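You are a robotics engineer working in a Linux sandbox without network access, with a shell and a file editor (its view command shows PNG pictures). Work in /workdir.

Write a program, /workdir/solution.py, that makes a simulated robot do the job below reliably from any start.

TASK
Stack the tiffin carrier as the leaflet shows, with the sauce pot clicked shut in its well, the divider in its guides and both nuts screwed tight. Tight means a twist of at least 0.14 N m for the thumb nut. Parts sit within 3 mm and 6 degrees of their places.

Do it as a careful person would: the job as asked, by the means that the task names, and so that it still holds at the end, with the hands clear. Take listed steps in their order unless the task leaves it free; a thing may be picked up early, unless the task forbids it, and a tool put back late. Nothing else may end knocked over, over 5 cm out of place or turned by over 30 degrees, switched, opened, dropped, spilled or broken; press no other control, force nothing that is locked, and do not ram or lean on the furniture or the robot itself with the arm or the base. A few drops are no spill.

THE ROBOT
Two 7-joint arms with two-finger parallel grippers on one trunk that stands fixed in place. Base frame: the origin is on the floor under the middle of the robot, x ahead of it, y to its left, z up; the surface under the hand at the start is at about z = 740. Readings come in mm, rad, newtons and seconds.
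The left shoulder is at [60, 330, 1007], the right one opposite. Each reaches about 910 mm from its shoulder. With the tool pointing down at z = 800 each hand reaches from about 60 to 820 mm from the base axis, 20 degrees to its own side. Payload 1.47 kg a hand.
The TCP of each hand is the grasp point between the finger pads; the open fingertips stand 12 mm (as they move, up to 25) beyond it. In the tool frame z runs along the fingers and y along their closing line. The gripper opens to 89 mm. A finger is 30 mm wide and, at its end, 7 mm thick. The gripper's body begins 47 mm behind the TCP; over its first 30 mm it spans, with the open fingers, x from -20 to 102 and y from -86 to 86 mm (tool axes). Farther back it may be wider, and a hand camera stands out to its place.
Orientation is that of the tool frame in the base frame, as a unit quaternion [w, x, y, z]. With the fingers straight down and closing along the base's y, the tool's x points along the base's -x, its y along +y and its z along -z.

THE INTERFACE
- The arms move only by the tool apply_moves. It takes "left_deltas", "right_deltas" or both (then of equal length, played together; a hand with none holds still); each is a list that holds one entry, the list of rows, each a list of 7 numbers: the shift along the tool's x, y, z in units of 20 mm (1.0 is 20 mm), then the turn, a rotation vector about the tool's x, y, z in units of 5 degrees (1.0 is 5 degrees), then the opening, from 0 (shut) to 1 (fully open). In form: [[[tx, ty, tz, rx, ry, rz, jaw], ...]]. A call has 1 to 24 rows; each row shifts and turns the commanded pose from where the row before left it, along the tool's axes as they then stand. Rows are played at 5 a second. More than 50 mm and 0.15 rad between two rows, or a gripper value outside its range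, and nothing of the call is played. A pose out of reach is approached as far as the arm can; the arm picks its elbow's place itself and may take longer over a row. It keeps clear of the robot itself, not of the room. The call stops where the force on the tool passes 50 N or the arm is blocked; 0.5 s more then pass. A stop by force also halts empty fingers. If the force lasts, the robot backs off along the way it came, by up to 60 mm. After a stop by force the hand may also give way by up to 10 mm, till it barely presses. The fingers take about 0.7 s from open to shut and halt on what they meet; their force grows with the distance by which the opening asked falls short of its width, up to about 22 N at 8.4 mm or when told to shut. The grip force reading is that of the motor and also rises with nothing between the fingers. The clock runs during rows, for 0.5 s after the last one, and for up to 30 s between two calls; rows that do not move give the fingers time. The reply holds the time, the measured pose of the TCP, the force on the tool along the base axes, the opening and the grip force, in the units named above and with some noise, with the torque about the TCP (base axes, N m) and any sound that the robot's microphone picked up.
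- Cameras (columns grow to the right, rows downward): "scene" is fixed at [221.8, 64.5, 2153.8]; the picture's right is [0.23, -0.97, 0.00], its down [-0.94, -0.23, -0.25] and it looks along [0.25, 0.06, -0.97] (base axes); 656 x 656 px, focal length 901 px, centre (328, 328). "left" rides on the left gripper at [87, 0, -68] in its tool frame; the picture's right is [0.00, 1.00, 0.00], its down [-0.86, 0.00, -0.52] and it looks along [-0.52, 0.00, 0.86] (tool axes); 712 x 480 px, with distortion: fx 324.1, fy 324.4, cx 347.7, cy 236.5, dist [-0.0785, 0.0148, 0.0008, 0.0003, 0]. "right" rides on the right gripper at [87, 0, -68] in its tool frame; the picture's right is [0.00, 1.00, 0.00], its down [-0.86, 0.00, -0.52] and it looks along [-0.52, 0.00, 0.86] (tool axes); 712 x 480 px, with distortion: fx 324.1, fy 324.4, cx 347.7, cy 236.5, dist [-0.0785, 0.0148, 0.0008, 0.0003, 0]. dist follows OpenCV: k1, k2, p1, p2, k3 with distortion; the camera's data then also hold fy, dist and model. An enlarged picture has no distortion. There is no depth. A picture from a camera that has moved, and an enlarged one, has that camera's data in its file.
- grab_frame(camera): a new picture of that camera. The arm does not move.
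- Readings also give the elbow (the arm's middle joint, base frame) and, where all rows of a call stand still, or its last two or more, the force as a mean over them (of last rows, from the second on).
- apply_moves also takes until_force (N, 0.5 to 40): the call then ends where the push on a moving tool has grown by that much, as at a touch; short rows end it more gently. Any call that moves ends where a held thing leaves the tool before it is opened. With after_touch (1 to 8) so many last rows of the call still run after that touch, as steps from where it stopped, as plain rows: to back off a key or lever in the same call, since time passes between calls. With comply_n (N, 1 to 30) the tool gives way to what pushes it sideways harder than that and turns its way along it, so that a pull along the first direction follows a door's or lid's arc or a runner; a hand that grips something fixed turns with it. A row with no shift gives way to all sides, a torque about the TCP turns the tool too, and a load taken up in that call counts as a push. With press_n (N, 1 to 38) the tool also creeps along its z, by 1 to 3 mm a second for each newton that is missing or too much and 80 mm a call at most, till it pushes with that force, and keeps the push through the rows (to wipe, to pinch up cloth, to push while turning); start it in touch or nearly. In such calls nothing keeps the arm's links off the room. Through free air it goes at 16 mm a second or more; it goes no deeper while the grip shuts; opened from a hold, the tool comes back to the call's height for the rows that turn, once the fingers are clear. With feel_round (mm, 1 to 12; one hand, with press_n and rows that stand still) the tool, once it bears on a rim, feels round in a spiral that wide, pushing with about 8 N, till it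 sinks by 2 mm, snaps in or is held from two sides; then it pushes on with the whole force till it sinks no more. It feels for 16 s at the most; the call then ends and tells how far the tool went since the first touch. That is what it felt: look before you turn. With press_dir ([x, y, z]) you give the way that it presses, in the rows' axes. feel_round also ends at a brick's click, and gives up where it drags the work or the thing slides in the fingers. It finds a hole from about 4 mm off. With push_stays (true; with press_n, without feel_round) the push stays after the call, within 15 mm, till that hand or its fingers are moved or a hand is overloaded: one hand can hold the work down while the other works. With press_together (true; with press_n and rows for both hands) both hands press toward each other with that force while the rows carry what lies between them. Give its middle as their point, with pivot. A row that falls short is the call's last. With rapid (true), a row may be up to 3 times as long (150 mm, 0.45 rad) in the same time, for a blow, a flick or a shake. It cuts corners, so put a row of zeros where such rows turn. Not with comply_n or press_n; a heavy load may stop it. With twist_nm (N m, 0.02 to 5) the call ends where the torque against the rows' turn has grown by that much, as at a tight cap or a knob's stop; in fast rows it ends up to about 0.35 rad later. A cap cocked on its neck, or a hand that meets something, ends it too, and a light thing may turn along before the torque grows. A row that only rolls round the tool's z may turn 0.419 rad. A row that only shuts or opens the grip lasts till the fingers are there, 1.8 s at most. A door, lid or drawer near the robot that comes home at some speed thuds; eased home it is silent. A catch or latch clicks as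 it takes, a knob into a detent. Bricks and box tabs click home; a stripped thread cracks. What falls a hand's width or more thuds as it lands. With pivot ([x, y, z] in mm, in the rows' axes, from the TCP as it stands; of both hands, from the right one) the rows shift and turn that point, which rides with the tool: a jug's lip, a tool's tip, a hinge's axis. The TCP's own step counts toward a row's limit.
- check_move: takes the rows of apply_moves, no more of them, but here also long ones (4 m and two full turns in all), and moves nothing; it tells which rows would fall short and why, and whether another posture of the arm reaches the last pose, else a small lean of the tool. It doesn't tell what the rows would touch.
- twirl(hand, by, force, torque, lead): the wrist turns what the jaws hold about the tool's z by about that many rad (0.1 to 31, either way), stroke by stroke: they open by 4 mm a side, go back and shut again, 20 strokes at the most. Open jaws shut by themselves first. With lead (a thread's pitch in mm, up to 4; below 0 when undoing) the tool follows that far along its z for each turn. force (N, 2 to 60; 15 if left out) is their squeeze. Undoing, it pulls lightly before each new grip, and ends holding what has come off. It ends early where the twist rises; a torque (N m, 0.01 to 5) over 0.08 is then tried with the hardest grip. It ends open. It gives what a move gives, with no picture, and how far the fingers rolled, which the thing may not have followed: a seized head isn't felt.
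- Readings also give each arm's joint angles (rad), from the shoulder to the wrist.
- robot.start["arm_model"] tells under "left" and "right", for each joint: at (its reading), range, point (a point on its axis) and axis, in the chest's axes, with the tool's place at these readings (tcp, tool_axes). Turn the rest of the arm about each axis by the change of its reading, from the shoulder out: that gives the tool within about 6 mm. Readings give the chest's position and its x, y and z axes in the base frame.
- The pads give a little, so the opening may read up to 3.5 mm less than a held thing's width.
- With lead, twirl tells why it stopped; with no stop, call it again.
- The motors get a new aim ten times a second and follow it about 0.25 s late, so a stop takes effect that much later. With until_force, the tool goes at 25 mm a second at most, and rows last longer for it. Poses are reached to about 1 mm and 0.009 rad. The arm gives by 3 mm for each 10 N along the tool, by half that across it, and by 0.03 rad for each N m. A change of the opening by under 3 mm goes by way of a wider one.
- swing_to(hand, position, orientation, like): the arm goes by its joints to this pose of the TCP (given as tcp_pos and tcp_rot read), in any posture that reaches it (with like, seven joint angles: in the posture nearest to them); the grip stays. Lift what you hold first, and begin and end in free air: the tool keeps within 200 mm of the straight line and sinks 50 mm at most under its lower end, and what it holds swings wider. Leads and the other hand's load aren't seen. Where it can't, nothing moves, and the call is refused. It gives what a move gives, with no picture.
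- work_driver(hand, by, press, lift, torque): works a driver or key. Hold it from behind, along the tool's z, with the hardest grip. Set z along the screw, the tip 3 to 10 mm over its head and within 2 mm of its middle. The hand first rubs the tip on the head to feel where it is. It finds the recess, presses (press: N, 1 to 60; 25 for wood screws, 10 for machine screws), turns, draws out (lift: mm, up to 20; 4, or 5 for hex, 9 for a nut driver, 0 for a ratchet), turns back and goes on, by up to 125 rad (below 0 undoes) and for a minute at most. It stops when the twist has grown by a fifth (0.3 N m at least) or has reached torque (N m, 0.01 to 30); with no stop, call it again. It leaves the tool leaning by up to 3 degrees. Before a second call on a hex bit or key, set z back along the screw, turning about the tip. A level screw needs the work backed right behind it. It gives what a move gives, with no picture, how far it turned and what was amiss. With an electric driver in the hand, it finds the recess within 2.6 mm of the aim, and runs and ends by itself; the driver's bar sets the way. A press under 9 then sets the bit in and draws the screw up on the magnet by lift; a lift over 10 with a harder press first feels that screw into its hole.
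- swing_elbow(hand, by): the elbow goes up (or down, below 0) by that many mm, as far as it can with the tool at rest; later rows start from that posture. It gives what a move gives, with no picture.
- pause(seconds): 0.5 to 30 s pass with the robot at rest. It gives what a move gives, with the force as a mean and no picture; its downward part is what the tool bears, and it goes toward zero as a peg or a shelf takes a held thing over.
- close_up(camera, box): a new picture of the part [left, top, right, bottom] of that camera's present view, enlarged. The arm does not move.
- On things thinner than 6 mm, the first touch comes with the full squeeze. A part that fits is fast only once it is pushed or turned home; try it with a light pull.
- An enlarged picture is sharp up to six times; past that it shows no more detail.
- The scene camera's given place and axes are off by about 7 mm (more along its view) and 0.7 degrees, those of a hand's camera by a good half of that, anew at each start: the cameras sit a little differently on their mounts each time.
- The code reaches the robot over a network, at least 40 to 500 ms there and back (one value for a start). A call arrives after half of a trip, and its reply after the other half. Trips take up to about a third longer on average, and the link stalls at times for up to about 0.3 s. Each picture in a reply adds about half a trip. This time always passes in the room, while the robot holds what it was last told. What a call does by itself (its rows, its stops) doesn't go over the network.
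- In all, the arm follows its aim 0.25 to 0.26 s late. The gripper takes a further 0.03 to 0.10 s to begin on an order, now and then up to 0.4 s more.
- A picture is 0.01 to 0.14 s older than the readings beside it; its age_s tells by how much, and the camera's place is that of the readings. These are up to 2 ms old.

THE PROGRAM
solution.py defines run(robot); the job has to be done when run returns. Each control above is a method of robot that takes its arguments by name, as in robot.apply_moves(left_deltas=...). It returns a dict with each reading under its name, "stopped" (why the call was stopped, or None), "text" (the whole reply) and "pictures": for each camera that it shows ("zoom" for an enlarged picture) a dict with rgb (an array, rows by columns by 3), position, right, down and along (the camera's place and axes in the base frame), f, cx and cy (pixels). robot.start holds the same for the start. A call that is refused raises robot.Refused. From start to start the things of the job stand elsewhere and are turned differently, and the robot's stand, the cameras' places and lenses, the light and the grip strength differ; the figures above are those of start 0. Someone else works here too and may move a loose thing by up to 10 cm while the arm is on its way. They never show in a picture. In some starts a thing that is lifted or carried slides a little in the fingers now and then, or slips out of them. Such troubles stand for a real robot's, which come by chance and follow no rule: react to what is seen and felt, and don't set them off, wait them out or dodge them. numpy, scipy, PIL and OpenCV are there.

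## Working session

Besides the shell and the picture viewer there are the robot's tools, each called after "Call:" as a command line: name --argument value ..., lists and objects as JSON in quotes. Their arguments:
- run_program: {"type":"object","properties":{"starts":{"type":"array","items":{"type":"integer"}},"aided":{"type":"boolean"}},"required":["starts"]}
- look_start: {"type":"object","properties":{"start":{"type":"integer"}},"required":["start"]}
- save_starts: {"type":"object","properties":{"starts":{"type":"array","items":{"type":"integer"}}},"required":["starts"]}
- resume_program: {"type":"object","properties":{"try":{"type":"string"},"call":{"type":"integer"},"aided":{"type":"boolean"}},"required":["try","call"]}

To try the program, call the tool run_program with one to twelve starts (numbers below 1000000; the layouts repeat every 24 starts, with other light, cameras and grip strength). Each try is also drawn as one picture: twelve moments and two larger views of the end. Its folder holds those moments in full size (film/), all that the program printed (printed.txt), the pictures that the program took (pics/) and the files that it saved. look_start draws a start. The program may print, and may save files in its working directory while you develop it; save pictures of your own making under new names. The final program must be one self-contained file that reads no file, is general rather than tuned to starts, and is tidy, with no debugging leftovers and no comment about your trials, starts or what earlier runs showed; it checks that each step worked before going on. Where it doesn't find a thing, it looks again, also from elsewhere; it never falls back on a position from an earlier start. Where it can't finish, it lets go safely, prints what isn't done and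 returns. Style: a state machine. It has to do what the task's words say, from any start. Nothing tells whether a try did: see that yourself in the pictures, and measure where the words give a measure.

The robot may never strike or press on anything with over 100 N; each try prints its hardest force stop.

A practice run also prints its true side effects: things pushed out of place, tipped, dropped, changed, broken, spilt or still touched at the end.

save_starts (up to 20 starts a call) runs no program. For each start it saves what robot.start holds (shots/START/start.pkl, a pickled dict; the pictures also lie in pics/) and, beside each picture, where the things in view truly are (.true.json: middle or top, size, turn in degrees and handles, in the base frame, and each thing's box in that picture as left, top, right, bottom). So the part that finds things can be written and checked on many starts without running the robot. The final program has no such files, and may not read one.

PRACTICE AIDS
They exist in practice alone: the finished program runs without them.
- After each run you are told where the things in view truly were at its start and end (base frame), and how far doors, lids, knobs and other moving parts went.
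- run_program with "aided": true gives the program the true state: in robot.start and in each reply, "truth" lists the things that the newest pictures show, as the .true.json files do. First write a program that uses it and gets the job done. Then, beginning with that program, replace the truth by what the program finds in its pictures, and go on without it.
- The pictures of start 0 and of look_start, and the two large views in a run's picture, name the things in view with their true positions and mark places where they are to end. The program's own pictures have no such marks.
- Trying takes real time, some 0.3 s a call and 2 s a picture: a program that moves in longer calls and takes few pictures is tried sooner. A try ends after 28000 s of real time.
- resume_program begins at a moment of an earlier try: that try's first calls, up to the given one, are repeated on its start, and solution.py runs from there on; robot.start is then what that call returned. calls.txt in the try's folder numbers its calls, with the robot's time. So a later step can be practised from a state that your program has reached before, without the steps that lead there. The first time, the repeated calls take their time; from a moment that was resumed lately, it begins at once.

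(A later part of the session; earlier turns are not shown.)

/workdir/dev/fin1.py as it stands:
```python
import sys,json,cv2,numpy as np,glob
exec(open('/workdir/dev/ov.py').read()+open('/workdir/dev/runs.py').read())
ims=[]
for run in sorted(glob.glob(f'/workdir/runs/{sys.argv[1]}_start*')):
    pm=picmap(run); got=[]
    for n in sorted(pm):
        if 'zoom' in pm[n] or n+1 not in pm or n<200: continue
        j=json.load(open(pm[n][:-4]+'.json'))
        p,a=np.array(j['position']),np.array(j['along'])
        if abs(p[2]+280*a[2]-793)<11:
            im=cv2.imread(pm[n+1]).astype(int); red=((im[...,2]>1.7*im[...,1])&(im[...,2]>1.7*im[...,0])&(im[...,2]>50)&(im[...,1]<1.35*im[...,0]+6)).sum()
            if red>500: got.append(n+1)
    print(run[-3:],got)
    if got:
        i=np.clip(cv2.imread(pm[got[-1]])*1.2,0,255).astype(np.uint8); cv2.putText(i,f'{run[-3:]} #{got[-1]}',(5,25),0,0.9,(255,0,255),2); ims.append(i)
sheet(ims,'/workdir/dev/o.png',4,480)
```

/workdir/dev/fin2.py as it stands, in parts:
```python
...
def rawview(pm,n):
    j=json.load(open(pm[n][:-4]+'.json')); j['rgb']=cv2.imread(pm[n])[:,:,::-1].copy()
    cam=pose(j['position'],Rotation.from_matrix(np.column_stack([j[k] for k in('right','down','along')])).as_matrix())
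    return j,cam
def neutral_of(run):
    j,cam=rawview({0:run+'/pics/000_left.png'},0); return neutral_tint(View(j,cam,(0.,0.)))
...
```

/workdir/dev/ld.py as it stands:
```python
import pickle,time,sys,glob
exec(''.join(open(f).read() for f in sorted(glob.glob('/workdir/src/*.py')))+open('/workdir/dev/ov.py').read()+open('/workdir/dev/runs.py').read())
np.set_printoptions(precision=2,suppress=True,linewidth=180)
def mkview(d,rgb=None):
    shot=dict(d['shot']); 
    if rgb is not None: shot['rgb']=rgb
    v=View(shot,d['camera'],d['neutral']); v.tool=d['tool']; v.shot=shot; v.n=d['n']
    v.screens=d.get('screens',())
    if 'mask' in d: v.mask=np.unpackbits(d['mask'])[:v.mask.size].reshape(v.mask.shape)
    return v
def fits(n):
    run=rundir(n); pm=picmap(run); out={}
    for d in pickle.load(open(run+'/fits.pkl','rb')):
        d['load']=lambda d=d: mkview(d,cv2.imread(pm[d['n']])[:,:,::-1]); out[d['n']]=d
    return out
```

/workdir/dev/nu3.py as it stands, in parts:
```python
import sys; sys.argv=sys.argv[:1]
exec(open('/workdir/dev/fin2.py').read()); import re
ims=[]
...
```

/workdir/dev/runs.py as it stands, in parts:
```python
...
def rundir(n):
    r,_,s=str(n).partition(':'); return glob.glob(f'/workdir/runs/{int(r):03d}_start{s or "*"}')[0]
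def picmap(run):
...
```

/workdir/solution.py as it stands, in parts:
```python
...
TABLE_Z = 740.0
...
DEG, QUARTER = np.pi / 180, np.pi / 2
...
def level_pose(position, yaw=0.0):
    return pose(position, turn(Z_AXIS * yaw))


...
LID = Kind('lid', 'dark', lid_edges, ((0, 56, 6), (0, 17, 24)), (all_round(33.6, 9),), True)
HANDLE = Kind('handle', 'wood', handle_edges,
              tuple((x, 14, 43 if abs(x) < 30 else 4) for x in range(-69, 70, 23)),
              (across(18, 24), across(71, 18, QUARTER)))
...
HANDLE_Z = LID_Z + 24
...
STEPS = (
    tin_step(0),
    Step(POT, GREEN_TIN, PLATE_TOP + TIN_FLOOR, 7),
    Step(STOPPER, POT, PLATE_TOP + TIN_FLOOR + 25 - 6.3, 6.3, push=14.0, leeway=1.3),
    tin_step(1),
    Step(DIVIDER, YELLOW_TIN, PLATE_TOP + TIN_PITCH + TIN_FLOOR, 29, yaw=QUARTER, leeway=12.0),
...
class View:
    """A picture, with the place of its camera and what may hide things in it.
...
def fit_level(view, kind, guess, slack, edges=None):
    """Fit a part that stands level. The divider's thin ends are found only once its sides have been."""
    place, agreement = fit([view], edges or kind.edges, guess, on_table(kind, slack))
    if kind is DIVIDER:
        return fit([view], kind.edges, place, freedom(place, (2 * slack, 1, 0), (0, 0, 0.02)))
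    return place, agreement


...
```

Call:
run_program --starts '[182,183,184,185,186,187,188,189,190,191]'

```text
start 182: the program ran to its end; ended at 1606 s after 942 calls; force stops 0; side effects: none; picture: runs/039_start182/film.png
truly, at the start (base frame, mm): tiffin frame middle [609.0, 136.0, 832.0], turned -93.0 degrees; green tiffin tin middle [457.0, 351.0, 762.0], turned 9.0 degrees; yellow tiffin tin middle [756.0, 362.0, 762.0], turned -98.0 degrees; pink tiffin tin middle [528.0, -60.0, 762.0], turned 158.0 degrees; divider middle [754.0, 86.0, 761.0], turned -64.0 degrees; sauce pot middle [638.0, 277.0, 752.0], turned 50.0 degrees; tiffin lid middle [712.0, -45.0, 752.0], turned -179.0 degrees; tiffin handle middle [801.0, -186.0, 761.0], turned -3.0 degrees; sauce pot stopper middle [502.0, -182.0, 747.0], turned -10.0 degrees; thumb nut middle [443.0, 65.0, 748.0], turned 36.0 degrees; thumb nut middle [494.0, 131.0, 748.0], turned -78.0 degrees; pink hood middle [560.0, -255.0, 763.0], turned -90.0 degrees; teal hood middle [645.0, -255.0, 763.0], turned -90.0 degrees; pink collar middle [560.0, -340.0, 749.0], turned -90.0 degrees; pink baby bottle middle [560.0, -425.0, 796.0], turned -90.0 degrees; teal collar middle [645.0, -340.0, 749.0], turned -90.0 degrees
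truly, at the end (base frame, mm): tiffin frame middle [608.0, 136.0, 832.0], turned -92.0 degrees; green tiffin tin middle [609.0, 137.0, 770.0], turned -93.0 degrees; yellow tiffin tin middle [609.0, 137.0, 811.0], turned -93.0 degrees; pink tiffin tin middle [610.0, 136.0, 852.0], turned 88.0 degrees; tiffin lid middle [611.0, 136.0, 883.0], turned -167.0 degrees; tiffin handle middle [608.0, 136.0, 916.0], turned 88.0 degrees; thumb nut middle [606.0, 67.0, 908.0], turned 34.0 degrees; thumb nut middle [611.0, 205.0, 908.0], turned 146.0 degrees; pink baby bottle middle [560.0, -425.0, 796.0], turned -90.0 degrees; pink collar middle [560.0, -340.0, 749.0], turned -90.0 degrees
PICK: the fingers closed to 0.0 mm on the handle

start 183: the program ran to its end; ended at 1703 s after 997 calls; force stops 0; side effects: none; picture: runs/039_start183/film.png
truly, at the start (base frame, mm): tiffin frame middle [628.0, 163.0, 832.0], turned -91.0 degrees; green tiffin tin middle [570.0, 350.0, 762.0], turned -90.0 degrees; yellow tiffin tin middle [758.0, 357.0, 762.0], turned -94.0 degrees; pink tiffin tin middle [434.0, 2.0, 762.0], turned 146.0 degrees; divider middle [784.0, 160.0, 761.0], turned -77.0 degrees; sauce pot middle [436.0, 288.0, 752.0], turned -167.0 degrees; tiffin lid middle [681.0, -16.0, 752.0], turned -12.0 degrees; tiffin handle middle [723.0, -176.0, 761.0], turned -16.0 degrees; sauce pot stopper middle [437.0, 210.0, 747.0], turned 147.0 degrees; thumb nut middle [517.0, 217.0, 748.0], turned -74.0 degrees; thumb nut middle [656.0, 283.0, 748.0], turned -173.0 degrees; pink hood middle [560.0, -255.0, 763.0], turned -90.0 degrees; teal hood middle [645.0, -255.0, 763.0], turned -90.0 degrees; pink collar middle [560.0, -340.0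, 749.0], turned -90.0 degrees; yellow hood middle [730.0, -255.0, 763.0], turned -90.0 degrees
truly, at the end (base frame, mm): tiffin frame middle [626.0, 164.0, 832.0], turned -91.0 degrees; green tiffin tin middle [627.0, 164.0, 770.0], turned -91.0 degrees; yellow tiffin tin middle [627.0, 164.0, 811.0], turned -91.0 degrees; pink tiffin tin middle [627.0, 164.0, 852.0], turned 89.0 degrees; tiffin lid middle [627.0, 164.0, 883.0], turned 3.0 degrees; tiffin handle middle [626.0, 163.0, 916.0], turned 89.0 degrees; thumb nut middle [627.0, 233.0, 908.0], turned -177.0 degrees; thumb nut middle [625.0, 95.0, 908.0], turned 158.0 degrees; pink baby bottle middle [560.0, -425.0, 796.0], turned -90.0 degrees; pink collar middle [560.0, -340.0, 749.0], turned -90.0 degrees
ALIGN: the left arm was stopped: stopped (left hand): the held thing left the tool; the commanded pose is now the measured one
ALIGN: the left hand was stopped: stopped in row 1 (left hand): the held thing left the tool; the commanded pose is now the measured one

start 184: the program ran to its end; ended at 1271 s after 900 calls; force stops 0; side effects: none; picture: runs/039_start184/film.png
truly, at the start (base frame, mm): tiffin frame middle [644.0, 143.0, 832.0], turned -98.0 degrees; green tiffin tin middle [552.0, 363.0, 762.0], turned 79.0 degrees; yellow tiffin tin middle [741.0, 335.0, 762.0], turned -8.0 degrees; pink tiffin tin middle [451.0, -65.0, 762.0], turned -34.0 degrees; divider middle [772.0, 64.0, 761.0], turned -85.0 degrees; sauce pot middle [435.0, 313.0, 752.0], turned -40.0 degrees; tiffin lid middle [682.0, -71.0, 752.0], turned -8.0 degrees; tiffin handle middle [763.0, -164.0, 761.0], turned 2.0 degrees; sauce pot stopper middle [460.0, 94.0, 747.0], turned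 -53.0 degrees; thumb nut middle [528.0, 120.0, 748.0], turned 67.0 degrees; thumb nut middle [512.0, 211.0, 748.0], turned 112.0 degrees; pink hood middle [560.0, -255.0, 763.0], turned -90.0 degrees; teal hood middle [645.0, -255.0, 763.0], turned -90.0 degrees; pink collar middle [560.0, -340.0, 749.0], turned -90.0 degrees
truly, at the end (base frame, mm): tiffin frame middle [644.0, 142.0, 832.0], turned -97.0 degrees; green tiffin tin middle [645.0, 142.0, 770.0], turned -97.0 degrees; yellow tiffin tin middle [645.0, 142.0, 811.0], turned 83.0 degrees; pink tiffin tin middle [645.0, 142.0, 852.0], turned -97.0 degrees; tiffin lid middle [646.0, 142.0, 883.0], turned 0.0 degrees; tiffin handle middle [644.0, 143.0, 916.0], turned 83.0 degrees; thumb nut middle [653.0, 211.0, 908.0], turned 17.0 degrees; thumb nut middle [636.0, 74.0, 908.0], turned 75.0 degrees; pink baby bottle middle [560.0, -425.0, 796.0], turned -90.0 degrees; pink collar middle [560.0, -340.0, 749.0], turned -90.0 degrees
CHECK_DIVIDER: the divider does not stand in the middle of its guides

start 185: the program ran to its end; ended at 1542 s after 969 calls; force stops 0; side effects: none; picture: runs/039_start185/film.png
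truly, at the start (base frame, mm): tiffin frame middle [620.0, 125.0, 832.0], turned -62.0 degrees; green tiffin tin middle [599.0, 363.0, 762.0], turned -66.0 degrees; yellow tiffin tin middle [778.0, 356.0, 762.0], turned -104.0 degrees; pink tiffin tin middle [543.0, -124.0, 762.0], turned -162.0 degrees; divider middle [773.0, 126.0, 761.0], turned -108.0 degrees; sauce pot middle [477.0, 11.0, 752.0], turned 72.0 degrees; tiffin lid middle [727.0, -51.0, 752.0], turned -176.0 degrees; tiffin handle middle [742.0, -173.0, 761.0], turned 15.0 degrees; sauce pot stopper middle [772.0, 208.0, 747.0], turned -2.0 degrees; thumb nut middle [438.0, 159.0, 748.0], turned 40.0 degrees; thumb nut middle [497.0, 219.0, 748.0], turned 172.0 degrees; pink hood middle [560.0, -255.0, 763.0], turned -90.0 degrees; teal hood middle [645.0, -255.0, 763.0], turned -90.0 degrees; yellow hood middle [730.0, -255.0, 763.0], turned -90.0 degrees; pink collar middle [560.0, -340.0, 749.0], turned -90.0 degrees; teal collar middle [645.0, -340.0, 749.0], turned -90.0 degrees
truly, at the end (base frame, mm): tiffin frame middle [623.0, 123.0, 832.0], turned -66.0 degrees; green tiffin tin middle [623.0, 124.0, 770.0], turned 114.0 degrees; yellow tiffin tin middle [622.0, 124.0, 811.0], turned 113.0 degrees; pink tiffin tin middle [623.0, 124.0, 852.0], turned -66.0 degrees; tiffin lid middle [624.0, 124.0, 883.0], turned -168.0 degrees; tiffin handle middle [622.0, 123.0, 916.0], turned -66.0 degrees; thumb nut middle [595.0, 186.0, 908.0], turned 43.0 degrees; thumb nut middle [650.0, 60.0, 908.0], turned 130.0 degrees; pink collar middle [560.0, -340.0, 749.0], turned -90.0 degrees
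SET_DOWN: the right arm was stopped: stopped (right hand): the held thing left the tool; the commanded pose is now the measured one
PICK: the fingers closed to 0.0 mm on the nut

start 186: the program ran to its end; ended at 1128 s after 839 calls; force stops 0; side effects: none; picture: runs/039_start186/film.png
truly, at the start (base frame, mm): tiffin frame middle [615.0, 145.0, 832.0], turned -95.0 degrees; green tiffin tin middle [479.0, 372.0, 762.0], turned -180.0 degrees; yellow tiffin tin middle [711.0, 351.0, 762.0], turned -59.0 degrees; pink tiffin tin middle [427.0, -136.0, 762.0], turned 18.0 degrees; divider middle [756.0, 171.0, 761.0], turned -81.0 degrees; sauce pot middle [508.0, -19.0, 752.0], turned -90.0 degrees; tiffin lid middle [622.0, -30.0, 752.0], turned -90.0 degrees; tiffin handle middle [809.0, -133.0, 761.0], turned 2.0 degrees; sauce pot stopper middle [499.0, 177.0, 747.0], turned -122.0 degrees; thumb nut middle [386.0, 147.0, 748.0], turned 37.0 degrees; thumb nut middle [450.0, 234.0, 748.0], turned -81.0 degrees; pink hood middle [560.0, -255.0, 763.0], turned -90.0 degrees; teal hood middle [645.0, -255.0, 763.0], turned -90.0 degrees
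truly, at the end (base frame, mm): tiffin frame middle [613.0, 146.0, 832.0], turned -96.0 degrees; green tiffin tin middle [614.0, 146.0, 770.0], turned 84.0 degrees; yellow tiffin tin middle [614.0, 146.0, 811.0], turned -96.0 degrees; pink tiffin tin middle [614.0, 146.0, 852.0], turned 84.0 degrees; tiffin lid middle [615.0, 146.0, 883.0], turned -81.0 degrees; tiffin handle middle [614.0, 146.0, 916.0], turned 84.0 degrees; thumb nut middle [621.0, 215.0, 908.0], turned 32.0 degrees; thumb nut middle [606.0, 77.0, 908.0], turned -116.0 degrees; pink collar middle [560.0, -340.0, 749.0], turned -90.0 degrees

start 187: the program ran to its end; ended at 935 s after 764 calls; force stops 0; side effects: none; picture: runs/039_start187/film.png
truly, at the start (base frame, mm): tiffin frame middle [613.0, 256.0, 832.0], turned -88.0 degrees; green tiffin tin middle [403.0, 377.0, 762.0], turned -136.0 degrees; yellow tiffin tin middle [746.0, 465.0, 762.0], turned -8.0 degrees; pink tiffin tin middle [571.0, 37.0, 762.0], turned -83.0 degrees; divider middle [755.0, 249.0, 761.0], turned -114.0 degrees; sauce pot middle [406.0, 220.0, 752.0], turned 159.0 degrees; tiffin lid middle [729.0, 55.0, 752.0], turned 86.0 degrees; tiffin handle middle [785.0, -64.0, 761.0], turned 8.0 degrees; sauce pot stopper middle [584.0, 417.0, 747.0], turned -175.0 degrees; thumb nut middle [751.0, 331.0, 748.0], turned 62.0 degrees; thumb nut middle [512.0, 241.0, 748.0], turned -142.0 degrees; pink hood middle [560.0, -155.0, 763.0], turned -90.0 degrees; teal hood middle [645.0, -155.0, 763.0], turned -90.0 degrees; pink collar middle [560.0, -240.0, 749.0], turned -90.0 degrees; yellow hood middle [730.0, -155.0, 763.0], turned -90.0 degrees; teal collar middle [645.0, -240.0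, 749.0], turned -90.0 degrees
truly, at the end (base frame, mm): tiffin frame middle [615.0, 258.0, 832.0], turned -87.0 degrees; green tiffin tin middle [615.0, 259.0, 770.0], turned -87.0 degrees; yellow tiffin tin middle [616.0, 259.0, 811.0], turned 93.0 degrees; pink tiffin tin middle [571.0, 37.0, 762.0], turned -83.0 degrees; divider middle [734.0, 265.0, 744.0], turned -114.0 degrees; tiffin lid middle [729.0, 55.0, 752.0], turned 86.0 degrees; tiffin handle middle [785.0, -64.0, 761.0], turned 8.0 degrees; thumb nut middle [751.0, 331.0, 748.0], turned 62.0 degrees; thumb nut middle [512.0, 241.0, 748.0], turned -142.0 degrees; pink baby bottle middle [560.0, -325.0, 796.0], turned -90.0 degrees; blue powder pot middle [560.0, -630.0, 761.0], turned -90.0 degrees
ALIGN: the left hand was stopped: stopped in row 7 (left hand): the held thing left the tool; the commanded pose is now the measured one
FIND_PART: the divider is nowhere to be seen
FIND_PART: the divider is nowhere to be seen
FIND_PART: the divider is nowhere to be seen
FIND_PART: the divider is nowhere to be seen
FIND_PART: the divider is nowhere to be seen
FIND_PART: the divider is nowhere to be seen
FIND_PART: the divider is nowhere to be seen
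FIND_PART: the divider is nowhere to be seen
Not done: the divider
Not done: the pink tin
Not done: the lid
Not done: the handle
Not done: the nut
Not done: the nut

start 188: the program ran to its end; ended at 1554 s after 1057 calls; force stops 0; side effects: none; picture: runs/039_start188/film.png
truly, at the start (base frame, mm): tiffin frame middle [645.0, 115.0, 832.0], turned -94.0 degrees; green tiffin tin middle [508.0, 417.0, 762.0], turned -55.0 degrees; yellow tiffin tin middle [746.0, 357.0, 762.0], turned -63.0 degrees; pink tiffin tin middle [609.0, -71.0, 762.0], turned -14.0 degrees; divider middle [755.0, 138.0, 761.0], turned -77.0 degrees; sauce pot middle [576.0, 277.0, 752.0], turned -15.0 degrees; tiffin lid middle [777.0, -51.0, 752.0], turned 90.0 degrees; tiffin handle middle [669.0, -188.0, 761.0], turned 4.0 degrees; sauce pot stopper middle [416.0, 19.0, 747.0], turned 29.0 degrees; thumb nut middle [447.0, 158.0, 748.0], turned -45.0 degrees; thumb nut middle [479.0, 216.0, 748.0], turned 21.0 degrees; pink hood middle [560.0, -255.0, 763.0], turned -90.0 degrees; teal hood middle [645.0, -255.0, 763.0], turned -90.0 degrees; pink collar middle [560.0, -340.0, 749.0], turned -90.0 degrees; yellow hood middle [730.0, -255.0, 763.0], turned -90.0 degrees; teal collar middle [645.0, -340.0, 749.0], turned -90.0 degrees
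truly, at the end (base frame, mm): tiffin frame middle [644.0, 117.0, 832.0], turned -95.0 degrees; green tiffin tin middle [645.0, 116.0, 770.0], turned -95.0 degrees; yellow tiffin tin middle [645.0, 116.0, 811.0], turned -95.0 degrees; pink tiffin tin middle [645.0, 116.0, 852.0], turned -95.0 degrees; tiffin lid middle [645.0, 115.0, 883.0], turned 101.0 degrees; tiffin handle middle [644.0, 117.0, 916.0], turned -95.0 degrees; thumb nut middle [649.0, 185.0, 908.0], turned -87.0 degrees; thumb nut middle [638.0, 48.0, 908.0], turned -19.0 degrees; pink baby bottle middle [560.0, -425.0, 796.0], turned -90.0 degrees; pink collar middle [560.0, -340.0, 749.0], turned -90.0 degrees
PICK: the fingers closed to 0.3 mm on the yellow tin
FIND_PART: the yellow tin is nowhere to be seen
PICK: the left hand was stopped: stopped in row 4 (left hand): the held thing left the tool; the commanded pose is now the measured one

start 189: the program ran to its end; ended at 1374 s after 894 calls; force stops 0; side effects: none; picture: runs/039_start189/film.png
truly, at the start (base frame, mm): tiffin frame middle [584.0, 133.0, 832.0], turned -89.0 degrees; green tiffin tin middle [562.0, 383.0, 762.0], turned -5.0 degrees; yellow tiffin tin middle [755.0, 371.0, 762.0], turned 83.0 degrees; pink tiffin tin middle [593.0, -68.0, 762.0], turned -99.0 degrees; divider middle [748.0, 112.0, 761.0], turned -114.0 degrees; sauce pot middle [480.0, 241.0, 752.0], turned -87.0 degrees; tiffin lid middle [751.0, -48.0, 752.0], turned 104.0 degrees; tiffin handle middle [730.0, -193.0, 761.0], turned -175.0 degrees; sauce pot stopper middle [369.0, 32.0, 747.0], turned -78.0 degrees; thumb nut middle [488.0, 118.0, 748.0], turned -131.0 degrees; thumb nut middle [720.0, 208.0,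 748.0], turned -156.0 degrees; pink hood middle [560.0, -255.0, 763.0], turned -90.0 degrees; teal hood middle [645.0, -255.0, 763.0], turned -90.0 degrees; pink collar middle [560.0, -340.0, 749.0], turned -90.0 degrees; divider holder middle [748.0, 112.0, 748.0], turned -114.0 degrees; yellow hood middle [730.0, -255.0, 763.0], turned -90.0 degrees
truly, at the end (base frame, mm): tiffin frame middle [581.0, 132.0, 832.0], turned -90.0 degrees; green tiffin tin middle [582.0, 131.0, 770.0], turned 90.0 degrees; yellow tiffin tin middle [581.0, 131.0, 811.0], turned 90.0 degrees; pink tiffin tin middle [581.0, 132.0, 852.0], turned -89.0 degrees; tiffin lid middle [582.0, 132.0, 883.0], turned 123.0 degrees; tiffin handle middle [582.0, 131.0, 916.0], turned 90.0 degrees; thumb nut middle [581.0, 201.0, 908.0], turned -86.0 degrees; thumb nut middle [582.0, 63.0, 908.0], turned -151.0 degrees; pink baby bottle middle [560.0, -425.0, 796.0], turned -90.0 degrees; pink collar middle [560.0, -340.0, 749.0], turned -90.0 degrees
SET_DOWN: the right hand was stopped: stopped in row 8 (right hand): the held thing left the tool; the commanded pose is now the measured one

start 190: the program ran to its end; ended at 1203 s after 851 calls; force stops 0; side effects: none; picture: runs/039_start190/film.png
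truly, at the start (base frame, mm): tiffin frame middle [593.0, 159.0, 832.0], turned -89.0 degrees; green tiffin tin middle [538.0, 366.0, 762.0], turned 25.0 degrees; yellow tiffin tin middle [722.0, 378.0, 762.0], turned -88.0 degrees; pink tiffin tin middle [422.0, -118.0, 762.0], turned -166.0 degrees; divider middle [729.0, 235.0, 761.0], turned -110.0 degrees; sauce pot middle [411.0, 111.0, 752.0], turned 132.0 degrees; tiffin lid middle [636.0, -54.0, 752.0], turned 87.0 degrees; tiffin handle middle [636.0, -169.0, 761.0], turned -3.0 degrees; sauce pot stopper middle [490.0, 188.0, 747.0], turned -101.0 degrees; thumb nut middle [518.0, 40.0, 748.0], turned -10.0 degrees; thumb nut middle [691.0, 134.0, 748.0], turned -51.0 degrees; pink hood middle [560.0, -255.0, 763.0], turned -90.0 degrees; teal hood middle [645.0, -255.0, 763.0], turned -90.0 degrees; pink collar middle [560.0, -340.0, 749.0], turned -90.0 degrees; yellow hood middle [730.0, -255.0, 763.0], turned -90.0 degrees
truly, at the end (base frame, mm): tiffin frame middle [591.0, 159.0, 832.0], turned -88.0 degrees; green tiffin tin middle [591.0, 159.0, 770.0], turned 92.0 degrees; yellow tiffin tin middle [591.0, 160.0, 811.0], turned -88.0 degrees; pink tiffin tin middle [591.0, 159.0, 852.0], turned -89.0 degrees; tiffin lid middle [591.0, 159.0, 883.0], turned 103.0 degrees; tiffin handle middle [591.0, 159.0, 916.0], turned 92.0 degrees; thumb nut middle [593.0, 90.0, 908.0], turned -9.0 degrees; thumb nut middle [589.0, 228.0, 908.0], turned -13.0 degrees; pink collar middle [560.0, -340.0, 749.0], turned -90.0 degrees

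start 191: the program ran to its end; ended at 1365 s after 945 calls; force stops 0; side effects: none; picture: runs/039_start191/film.png
truly, at the start (base frame, mm): tiffin frame middle [639.0, 145.0, 832.0], turned 92.0 degrees; green tiffin tin middle [515.0, 366.0, 762.0], turned -47.0 degrees; yellow tiffin tin middle [712.0, 358.0, 762.0], turned -91.0 degrees; pink tiffin tin middle [565.0, -56.0, 762.0], turned -87.0 degrees; divider middle [763.0, 167.0, 761.0], turned -65.0 degrees; sauce pot middle [474.0, 97.0, 752.0], turned -19.0 degrees; tiffin lid middle [717.0, -44.0, 752.0], turned -61.0 degrees; tiffin handle middle [721.0, -172.0, 761.0], turned 176.0 degrees; sauce pot stopper middle [417.0, 205.0, 747.0], turned -12.0 degrees; thumb nut middle [367.0, 93.0, 748.0], turned -33.0 degrees; thumb nut middle [529.0, 228.0, 748.0], turned -136.0 degrees; pink hood middle [560.0, -255.0, 763.0], turned -90.0 degrees; teal hood middle [645.0, -255.0, 763.0], turned -90.0 degrees
truly, at the end (base frame, mm): tiffin frame middle [639.0, 145.0, 832.0], turned 91.0 degrees; green tiffin tin middle [640.0, 145.0, 770.0], turned 91.0 degrees; yellow tiffin tin middle [640.0, 145.0, 811.0], turned -89.0 degrees; pink tiffin tin middle [640.0, 144.0, 852.0], turned -89.0 degrees; tiffin lid middle [641.0, 144.0, 883.0], turned -44.0 degrees; tiffin handle middle [639.0, 144.0, 916.0], turned 92.0 degrees; thumb nut middle [638.0, 214.0, 908.0], turned -43.0 degrees; thumb nut middle [640.0, 76.0, 908.0], turned -180.0 degrees
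PICK: the handle is no longer where it was
```

```bash
cd /workdir; cmp solution.py dev/final_v13.py && echo same; timeout 100 python3 dev/fin1.py 039; cat dev/fin2.py | head -40; ls runs/039_start182; grep -n -i "twirl\|click" runs/039_start182/calls.txt | cut -c1-220 | head -20
```

```text
same
182 [321]
183 [333]
184 [326, 354]
185 [378]
186 [320]
187 []
188 [459]
189 [324]
190 [323]
191 [321]
exec(open('/workdir/dev/ld.py').read()); import json
def rawview(pm,n):
    j=json.load(open(pm[n][:-4]+'.json')); j['rgb']=cv2.imread(pm[n])[:,:,::-1].copy()
    cam=pose(j['position'],Rotation.from_matrix(np.column_stack([j[k] for k in('right','down','along')])).as_matrix())
    return j,cam
def neutral_of(run):
    j,cam=rawview({0:run+'/pics/000_left.png'},0); return neutral_tint(View(j,cam,(0.,0.)))
if __name__=='__main__':
  for a in sys.argv[2:]:
    s,n=a.split(':'); n=int(n); run=rundir(sys.argv[1]+':'+s); pm=picmap(run)
    _,cw=rawview(pm,n-1); j,cam=rawview(pm,n); v=View(j,cam,neutral_of(run))
    c=cw[:3,3]+280*cw[:3,2]
    best=max((fit_roughly(v,YELLOW_TIN,level_pose([*c[:2],789],y*DEG),8) for y in range(0,180,9)),key=lambda f:f[1]+fit_level(v,DIVIDER,f[0]@level_pose((0,0,4),QUARTER),4)[1] if f[1]>0.7 else 0)
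    tin=best[0]; seat=tin@level_pose((0,0,4),QUARTER); p,ag=fit_level(v,DIVIDER,seat,4); d=inverse(seat)@p
    print(s,'tin',round(best[1],2),'divider off',d[:2,3],'deg',round(yaw_of(d)/DEG,1),round(ag,2))
calls.txt
film
film.png
pics
printed.txt
solution.py
```

View /workdir/runs/039_start187/film.png

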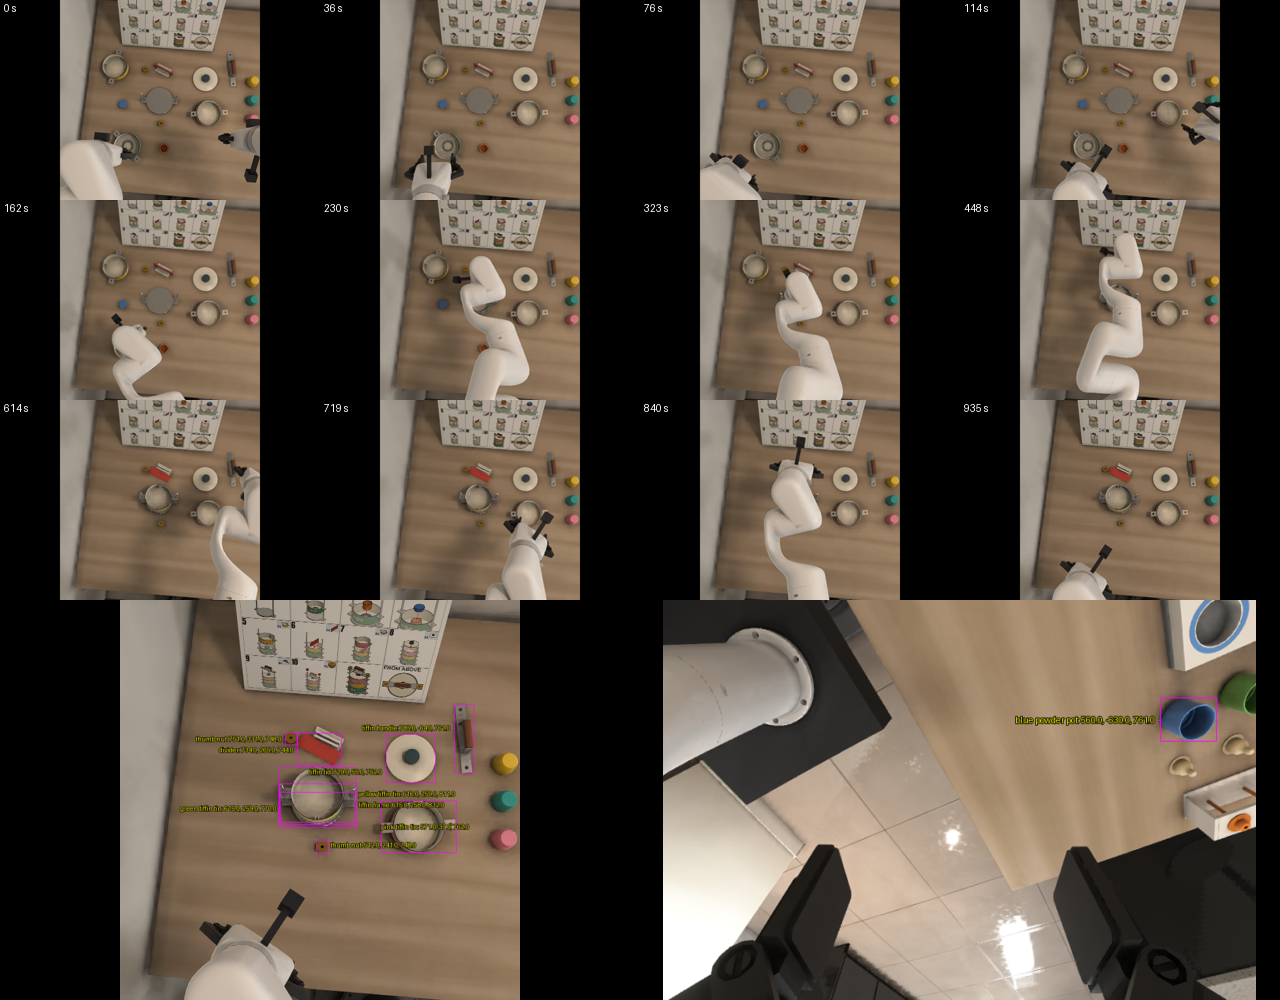

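```bash
cd /workdir; timeout 150 python3 dev/fin2.py 039 182:321 183:333 184:354 185:378 186:320 188:459 189:324 190:323 191:321; tail -32 runs/039_start182/calls.txt | cut -c1-200; grep -n "def state_screw" -A62 solution.py | head -110; grep -n -i "click" solution.py
```

```text
182 tin 0.8 divider off [ 0.53 -0.34] deg -0.2 0.89
183 tin 0.82 divider off [1.06 0.07] deg 0.4 0.95
184 tin 0.84 divider off [ 1.28 -0.31] deg 0.2 0.93
185 tin 0.87 divider off [-0.64 -0.14] deg -0.2 0.93
186 tin 0.91 divider off [0.67 0.75] deg 0.1 0.93
188 tin 0.85 divider off [ 1.14 -0.21] deg 0.1 1.0
189 tin 0.82 divider off [-1.12  0.22] deg -0.3 0.93
190 tin 0.8 divider off [-0.9   0.12] deg -0.2 0.89
191 tin 0.88 divider off [ 0.89 -0.5 ] deg 0.4 0.88
911 1560.2 s pause
912 1561.6 s pause
913 1563.1 s apply_moves
914 1564.5 s pause
915 1565.9 s pause
916 1567.2 s apply_moves
917 1568.7 s pause
918 1570.2 s pause
919 1571.5 s apply_moves
920 1572.9 s pause
921 1574.4 s pause
922 1575.7 s apply_moves
923 1577.2 s pause
924 1578.5 s pause
925 1579.9 s apply_moves
926 1581.3 s pause
927 1582.7 s pause
928 1584.1 s apply_moves
929 1585.4 s pause
930 1586.8 s pause
931 1588.9 s apply_moves
932 1590.3 s pause
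933 1591.7 s pause
934 1593.0 s apply_moves
935 1594.4 s pause
936 1595.8 s pause
937 1598.0 s apply_moves
938 1599.4 s pause
939 1599.8 s close_up
940 1601.8 s apply_moves
941 1603.1 s apply_moves
942 1605.7 s swing_to
2183:    def state_screw(self):
2184-        """Turn the nut down its thread, stroke by stroke, till it bears on the handle's bar.
2185-
2186-        Short strokes keep the elbow in, and a small opening keeps the fingers off the handle.
2187-        """
2188-        arm = self.arm
2189-        height, middle, jams = self.height_over(self.seat), arm.aim, 0
2190-        self.released, arm.load = arm.load, None
2191-        for _ in range(STROKES_PER_TRY):
2192-            stiff = arm.roll(middle, HALF_STROKE, 0.14, twist_nm=TWIST_SNUG)
2193-            jammed = stiff and height > 2
2194-            if jammed:
2195-                arm.roll(middle, -HALF_STROKE, 0.14)
2196-            nut = self.free_nut(height - 0.3)
2197-            height, jams = nut[2, 3] - self.seat[2, 3], jams + jammed
2198-            if jams > 3:
2199-                raise Trouble('the nut jams on its thread', State.RETAKE)
2200-            sunk = (arm.tool @ self.released.hold)[2, 3] - nut[2, 3]
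2201-            if sunk > 1:
2202-                arm.glide(raised(arm.aim, -sunk))
2203-            arm.roll(middle, -HALF_STROKE, 0.4)
2204-            arm.grip(0)
2205-            if abs(arm.width - self.released.width) > 3:
2206-                raise Trouble('the fingers have missed the nut', State.RETAKE)
2207-            if stiff and not jammed:
2208-                return State.TIGHTEN
2209-        raise Trouble('the nut does not come down its thread', State.RETAKE)
2210-
2211-    def state_tighten(self):
2212-        """Turn the nut on in small steps, feeling the twist after each, so that the carrier stays put."""
2213-        arm, start, twist = self.arm, self.arm.aim, 0.0
2214-        for angle in np.arange(1, 17) * 0.08:
2215-            arm.roll(start, angle, 0.05)
2216-            twist = max(twist, arm.twist())
2217-            if twist > TWIST_AIM:
2218-                break
2219-        nut = self.free_nut(0)
2220-        if twist < TWIST_LEAST:
2221-            raise Trouble(f'the nut has taken a twist of only {twist:.2f} N m', State.RETAKE)
2222-        arm.glide(arm.aim @ pose((0, 0, -45)), step=12)
2223-        self.step_done(nut)
2224-        return State.FIND_CARRIER if len(self.stacked) < len(STEPS) else State.FINISH
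2225-
2226-    def state_check(self):
2227-        """Look whether the part sits in its seat now that the fingers are off it."""
2228-        arm, kind = self.arm, self.step.kind
2229-        arm.glide(raised(arm.tool, 25), step=15)
2230-        elsewhere = itertools.islice(arm.looks(self.seat[:3, 3], 300), 2)
2231-        while True:
2232-            place = self.measure(kind, self.seat, 3, screens=self.screens)
2233-            if place is not None and np.linalg.norm(place[:3, 3] - self.seat[:3, 3]) < 2.5:
2234-                self.step_done(place)
2235-                return State.FIND_PART
2236-            if next(elsewhere, None) is None:
2237-                raise Trouble(f'the {kind.name} does not sit in its seat', State.RETAKE)
2238-
2239-    def state_check_divider(self):
2240-        """Look straight down whether the divider, which can slide lengthwise, stands in the middle of its tin."""
2241-        arm = self.arm
2242-        for _ in itertools.islice(arm.looks(self.seat[:3, 3], 280), 2):
2243-            view = arm.camera.of(tin_edges, self.top_tin, 8)
2244-            tin, agreement = fit_level(view, YELLOW_TIN, self.top_tin, 5)
2245-            if agreement < 0.5:
1263:        self.readings.snaps += any(line.startswith('heard') and ('snap' in line or 'click' in line)
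```

View /workdir/dev/o.png

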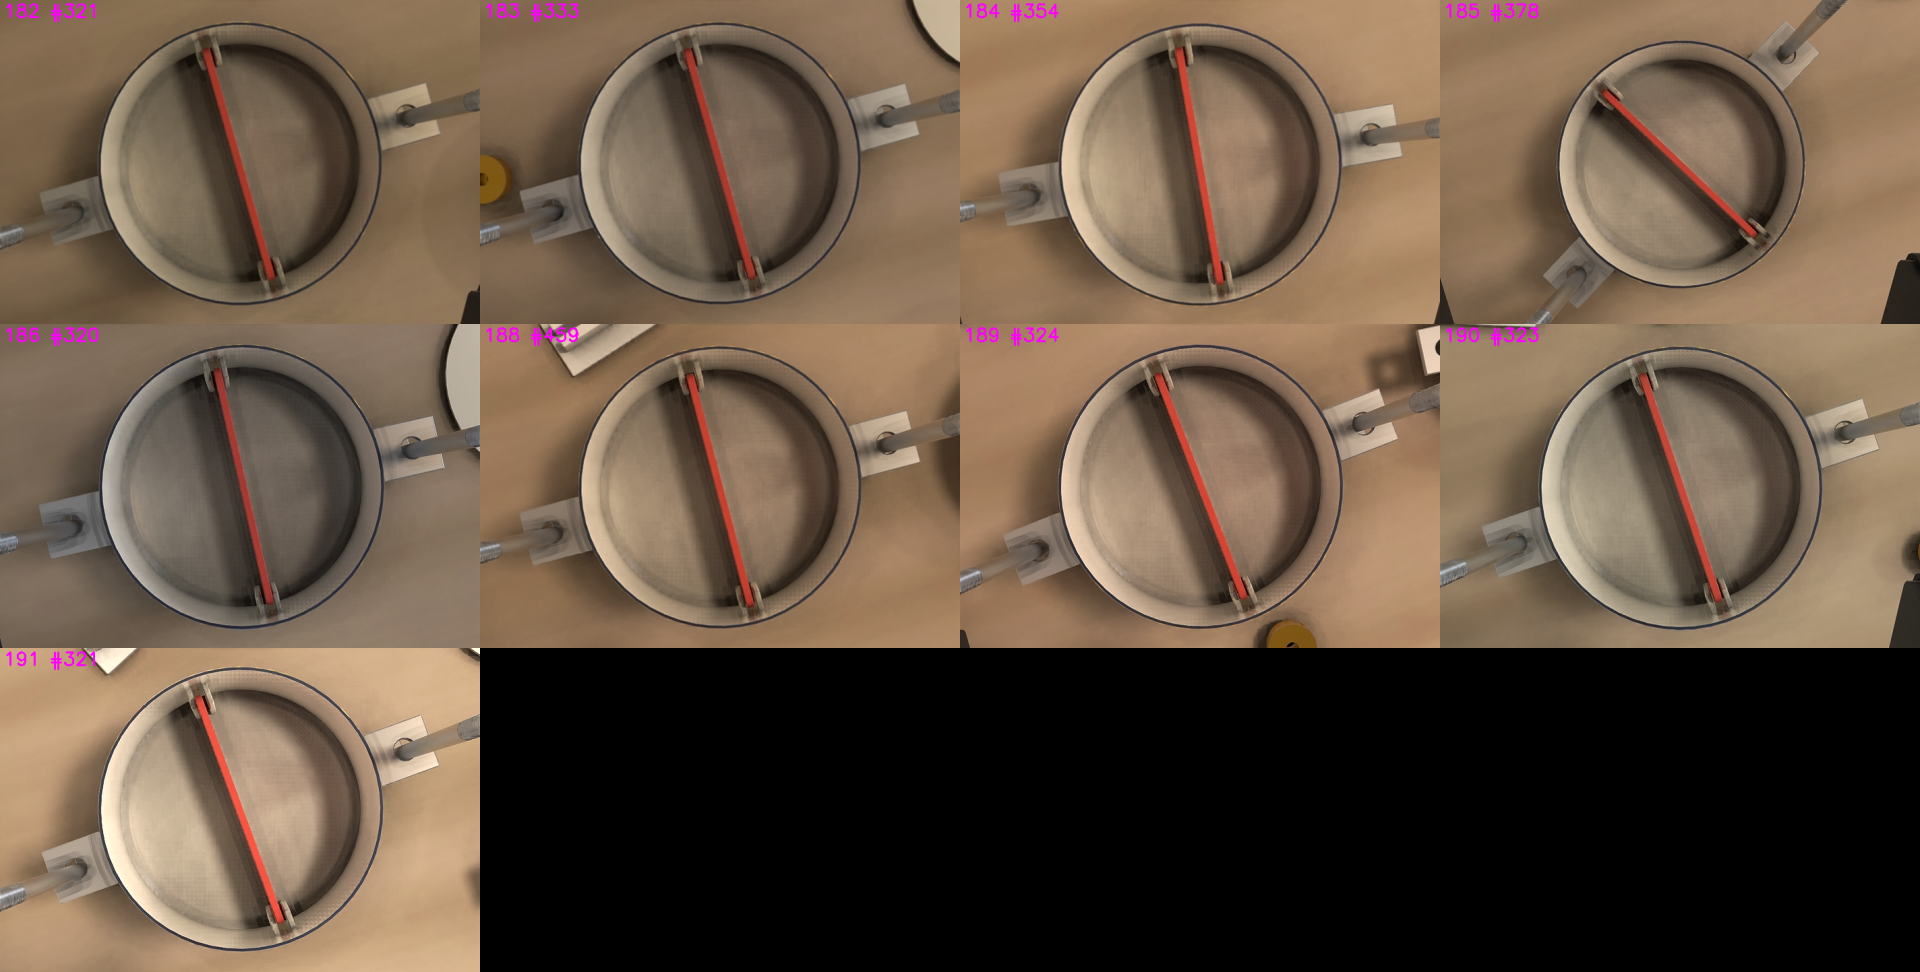

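```bash
cd /workdir; grep -n "^STEPS" -A14 solution.py; grep -nE "^(HANDLE_Z|LID|HANDLE|FRAME|TWIST)" solution.py | cut -c1-170; ls runs/039_start182/film | tr '\n' ' '; cat > dev/fin3.py <<'E'
__name__='x'
exec(open('/workdir/dev/fin2.py').read())
run=rundir('039:182'); pm=picmap(run); nt=neutral_of(run)
lz=[s.z for s in STEPS if s.kind is LID][0]
import time; t0=time.time()
for n in sorted(pm):
    if n<480 or time.time()-t0>60: continue
    j,cam=rawview(pm,n)
    if cam[2,3]>1800 or cam[2,3]<1050: continue
    c=cam[:3,3]+cam[:3,2]*(890-cam[2,3])/cam[2,2]
    if np.linalg.norm(c[:2]-[608,136])>40: continue
    try:
        v=View(j,cam,nt)
        h,ah=fit_level(v,HANDLE,level_pose([608,136,TABLE_Z+HANDLE_Z],88*DEG),8)
        l,al=fit_level(v,LID,level_pose([*h[:2,3],TABLE_Z+lz],0),6)
        print(n,pm[n][-12:],cam[:3,3].round(),'handle',h[:2,3].round(1),round(ah,2),'lid',l[:2,3].round(1),round(al,2),'off',(l-h)[:2,3].round(2))
    except Exception as e: print(n,repr(e))
E
timeout 90 python3 dev/fin3.py
python3 - <<'E'
import cv2,numpy as np
t=[]
for s in (182,183,184,185,186,188,189,190,191):
    im=cv2.imread(f'/workdir/runs/039_start{s}/film.png')[600:1000,120:520].copy()
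    cv2.putText(im,str(s),(5,22),0,0.8,(255,0,255),2); t.append(im)
cv2.imwrite('/workdir/dev/ends039.png',np.vstack([np.hstack(t[i:i+3]) for i in (0,3,6)]))
E
cmp solution.py runs/039_start182/solution.py && echo unchanged
```

```text
439:STEPS = (
440-    tin_step(0),
441-    Step(POT, GREEN_TIN, PLATE_TOP + TIN_FLOOR, 7),
442-    Step(STOPPER, POT, PLATE_TOP + TIN_FLOOR + 25 - 6.3, 6.3, push=14.0, leeway=1.3),
443-    tin_step(1),
444-    Step(DIVIDER, YELLOW_TIN, PLATE_TOP + TIN_PITCH + TIN_FLOOR, 29, yaw=QUARTER, leeway=12.0),
445-    tin_step(2),
446-    Step(LID, PINK_TIN, LID_Z, 4),
447-    Step(HANDLE, FRAME, HANDLE_Z, POST_TOP - HANDLE_Z),
448-    *(Step(NUT, FRAME, NUT_Z, POST_TOP - NUT_Z, x=x, push=5.0) for x in (-POST_X, POST_X)),
449-)
450-
451-# -------------------------------------------------------------------------------------- vision
452-
453-# Colours as (hue, hue tolerance, least and most saturation) in log(R/G), log(B/G) from neutral.
356:FRAME = Kind('frame', 'steel', frame_edges, ((0, 60, 8), (-POST_X, 16, 6), (POST_X, 16, 6),
364:LID = Kind('lid', 'dark', lid_edges, ((0, 56, 6), (0, 17, 24)), (all_round(33.6, 9),), True)
365:HANDLE = Kind('handle', 'wood', handle_edges,
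436:LID_Z = PLATE_TOP + 3 * TIN_PITCH
437:HANDLE_Z = LID_Z + 24
1721:TWIST_SNUG, TWIST_AIM, TWIST_LEAST = 0.15, 0.23, 0.17
00_0s.png 01_50s.png 02_96s.png 03_157s.png 04_251s.png 05_386s.png 06_595s.png 07_734s.png 08_902s.png 09_1114s.png 10_1373s.png 11_1606s.png unchanged
Traceback (most recent call last):
  File "/workdir/dev/fin3.py", line 2, in <module>
    exec(open('/workdir/dev/fin2.py').read())
    ~~~~^^^^^^^^^^^^^^^^^^^^^^^^^^^^^^^^^^^^^
  File "<string>", line 1, in <module>
  File "<string>", line 2, in <module>
  File "<string>", line 372, in <module>
    return _process_class(cls, init, repr, eq, order, unsafe_hash,
                          frozen, match_args, kw_only, slots,
                          weakref_slot)
    and _is_type(type, cls, dataclasses, dataclasses.KW_ONLY,
        ~~~~~~~~^^^^^^^^^^^^^^^^^^^^^^^^^^^^^^^^^^^^^^^^^^^^^
                 _is_kw_only))):
                 ^^^^^^^^^^^^
    ns = sys.modules.get(cls.__module__).__dict__
         ^^^^^^^^^^^^^^^^^^^^^^^^^^^^^^^^^^^^^^^^
AttributeError: 'NoneType' object has no attribute '__dict__'. Did you mean: '__dir__'?
```

View /workdir/dev/ends039.png

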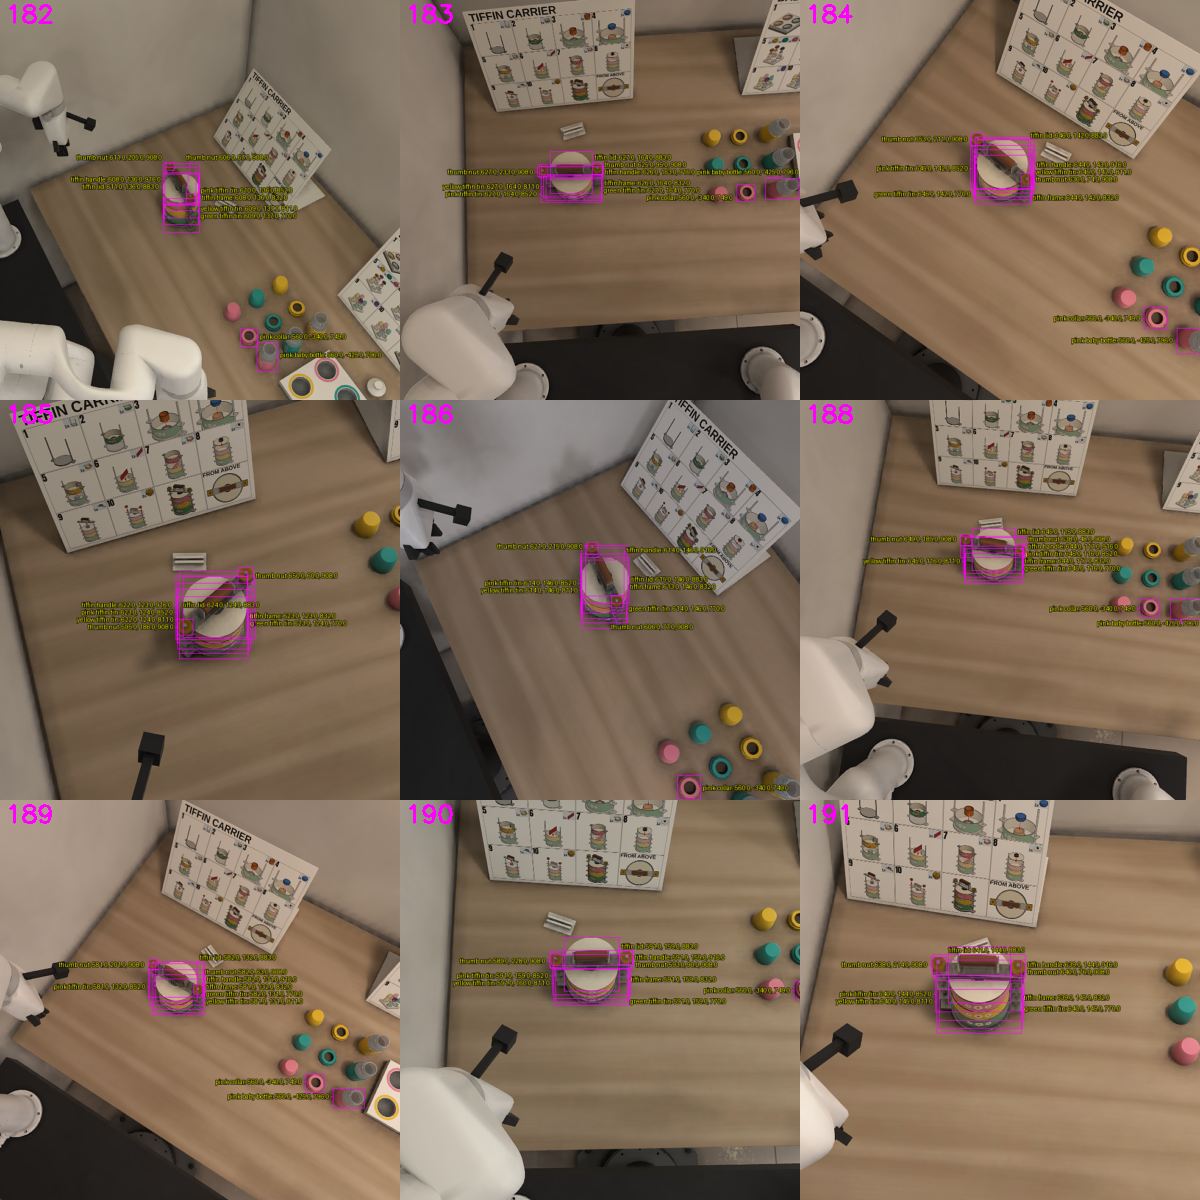

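```bash
cd /workdir; sed -i "1d" dev/fin3.py; sed -i "1s/.*/exec(open('\/workdir\/dev\/fin2.py').read().split('if __name__')[0])/" dev/fin3.py; timeout 90 python3 dev/fin3.py; grep -n "snaps" -B1 -A2 solution.py | cut -c1-140 | tail -24; cmp solution.py runs/039_start182/solution.py && echo unchanged
```

```text
501 555_left.png [ 614.  141. 1122.] handle [606.5 126.1] 0.22 lid [612.9 134.9] 0.2 off [6.43 8.79]
502 556_zoom.png [ 614.  141. 1122.] handle [610.2 125.7] 0.19 lid [612.9 133.1] 0.15 off [2.71 7.41]
549 605_zoom.png [ 612.  224. 1082.] handle [602.9 137.8] 0.81 lid [605.4 139.2] 0.7 off [2.51 1.37]
748 810_left.png [ 614.  140. 1121.] handle [611.1 140.4] 0.65 lid [613.7 140.7] 0.75 off [2.66 0.29]
749 811_zoom.png [ 614.  140. 1121.] handle [611.1 140.5] 0.66 lid [613.7 140.6] 0.53 off [2.59 0.02]
1209-class Readings:
1210:    """The robot's newest readings, shared by both arms, and the number of snaps heard so far."""
1211-    values: dict
1212:    snaps: int = 0
1213-
1214-
--
1262-        self.readings.values, self.at_rest = reply, control == 'pause'
1263:        self.readings.snaps += any(line.startswith('heard') and ('snap' in line or 'click' in line)
1264-                                   for line in reply['text'].splitlines())
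1265-        if not self.at_rest:
--
2169-        arm, step = self.arm, self.step
2170:        snaps = self.readings.snaps
2171-        for radius in (None, 1.5, None, 2.5):
2172-            if radius:
--
2177-            self.check_hold()
2178:            if self.readings.snaps > snaps or -3 - step.leeway < self.height_over(self.seat) < step.leeway:
2179-                self.let_go(RELEASE)
2180-                return State.CHECK_DIVIDER if step.kind is DIVIDER else State.CHECK
unchanged
```

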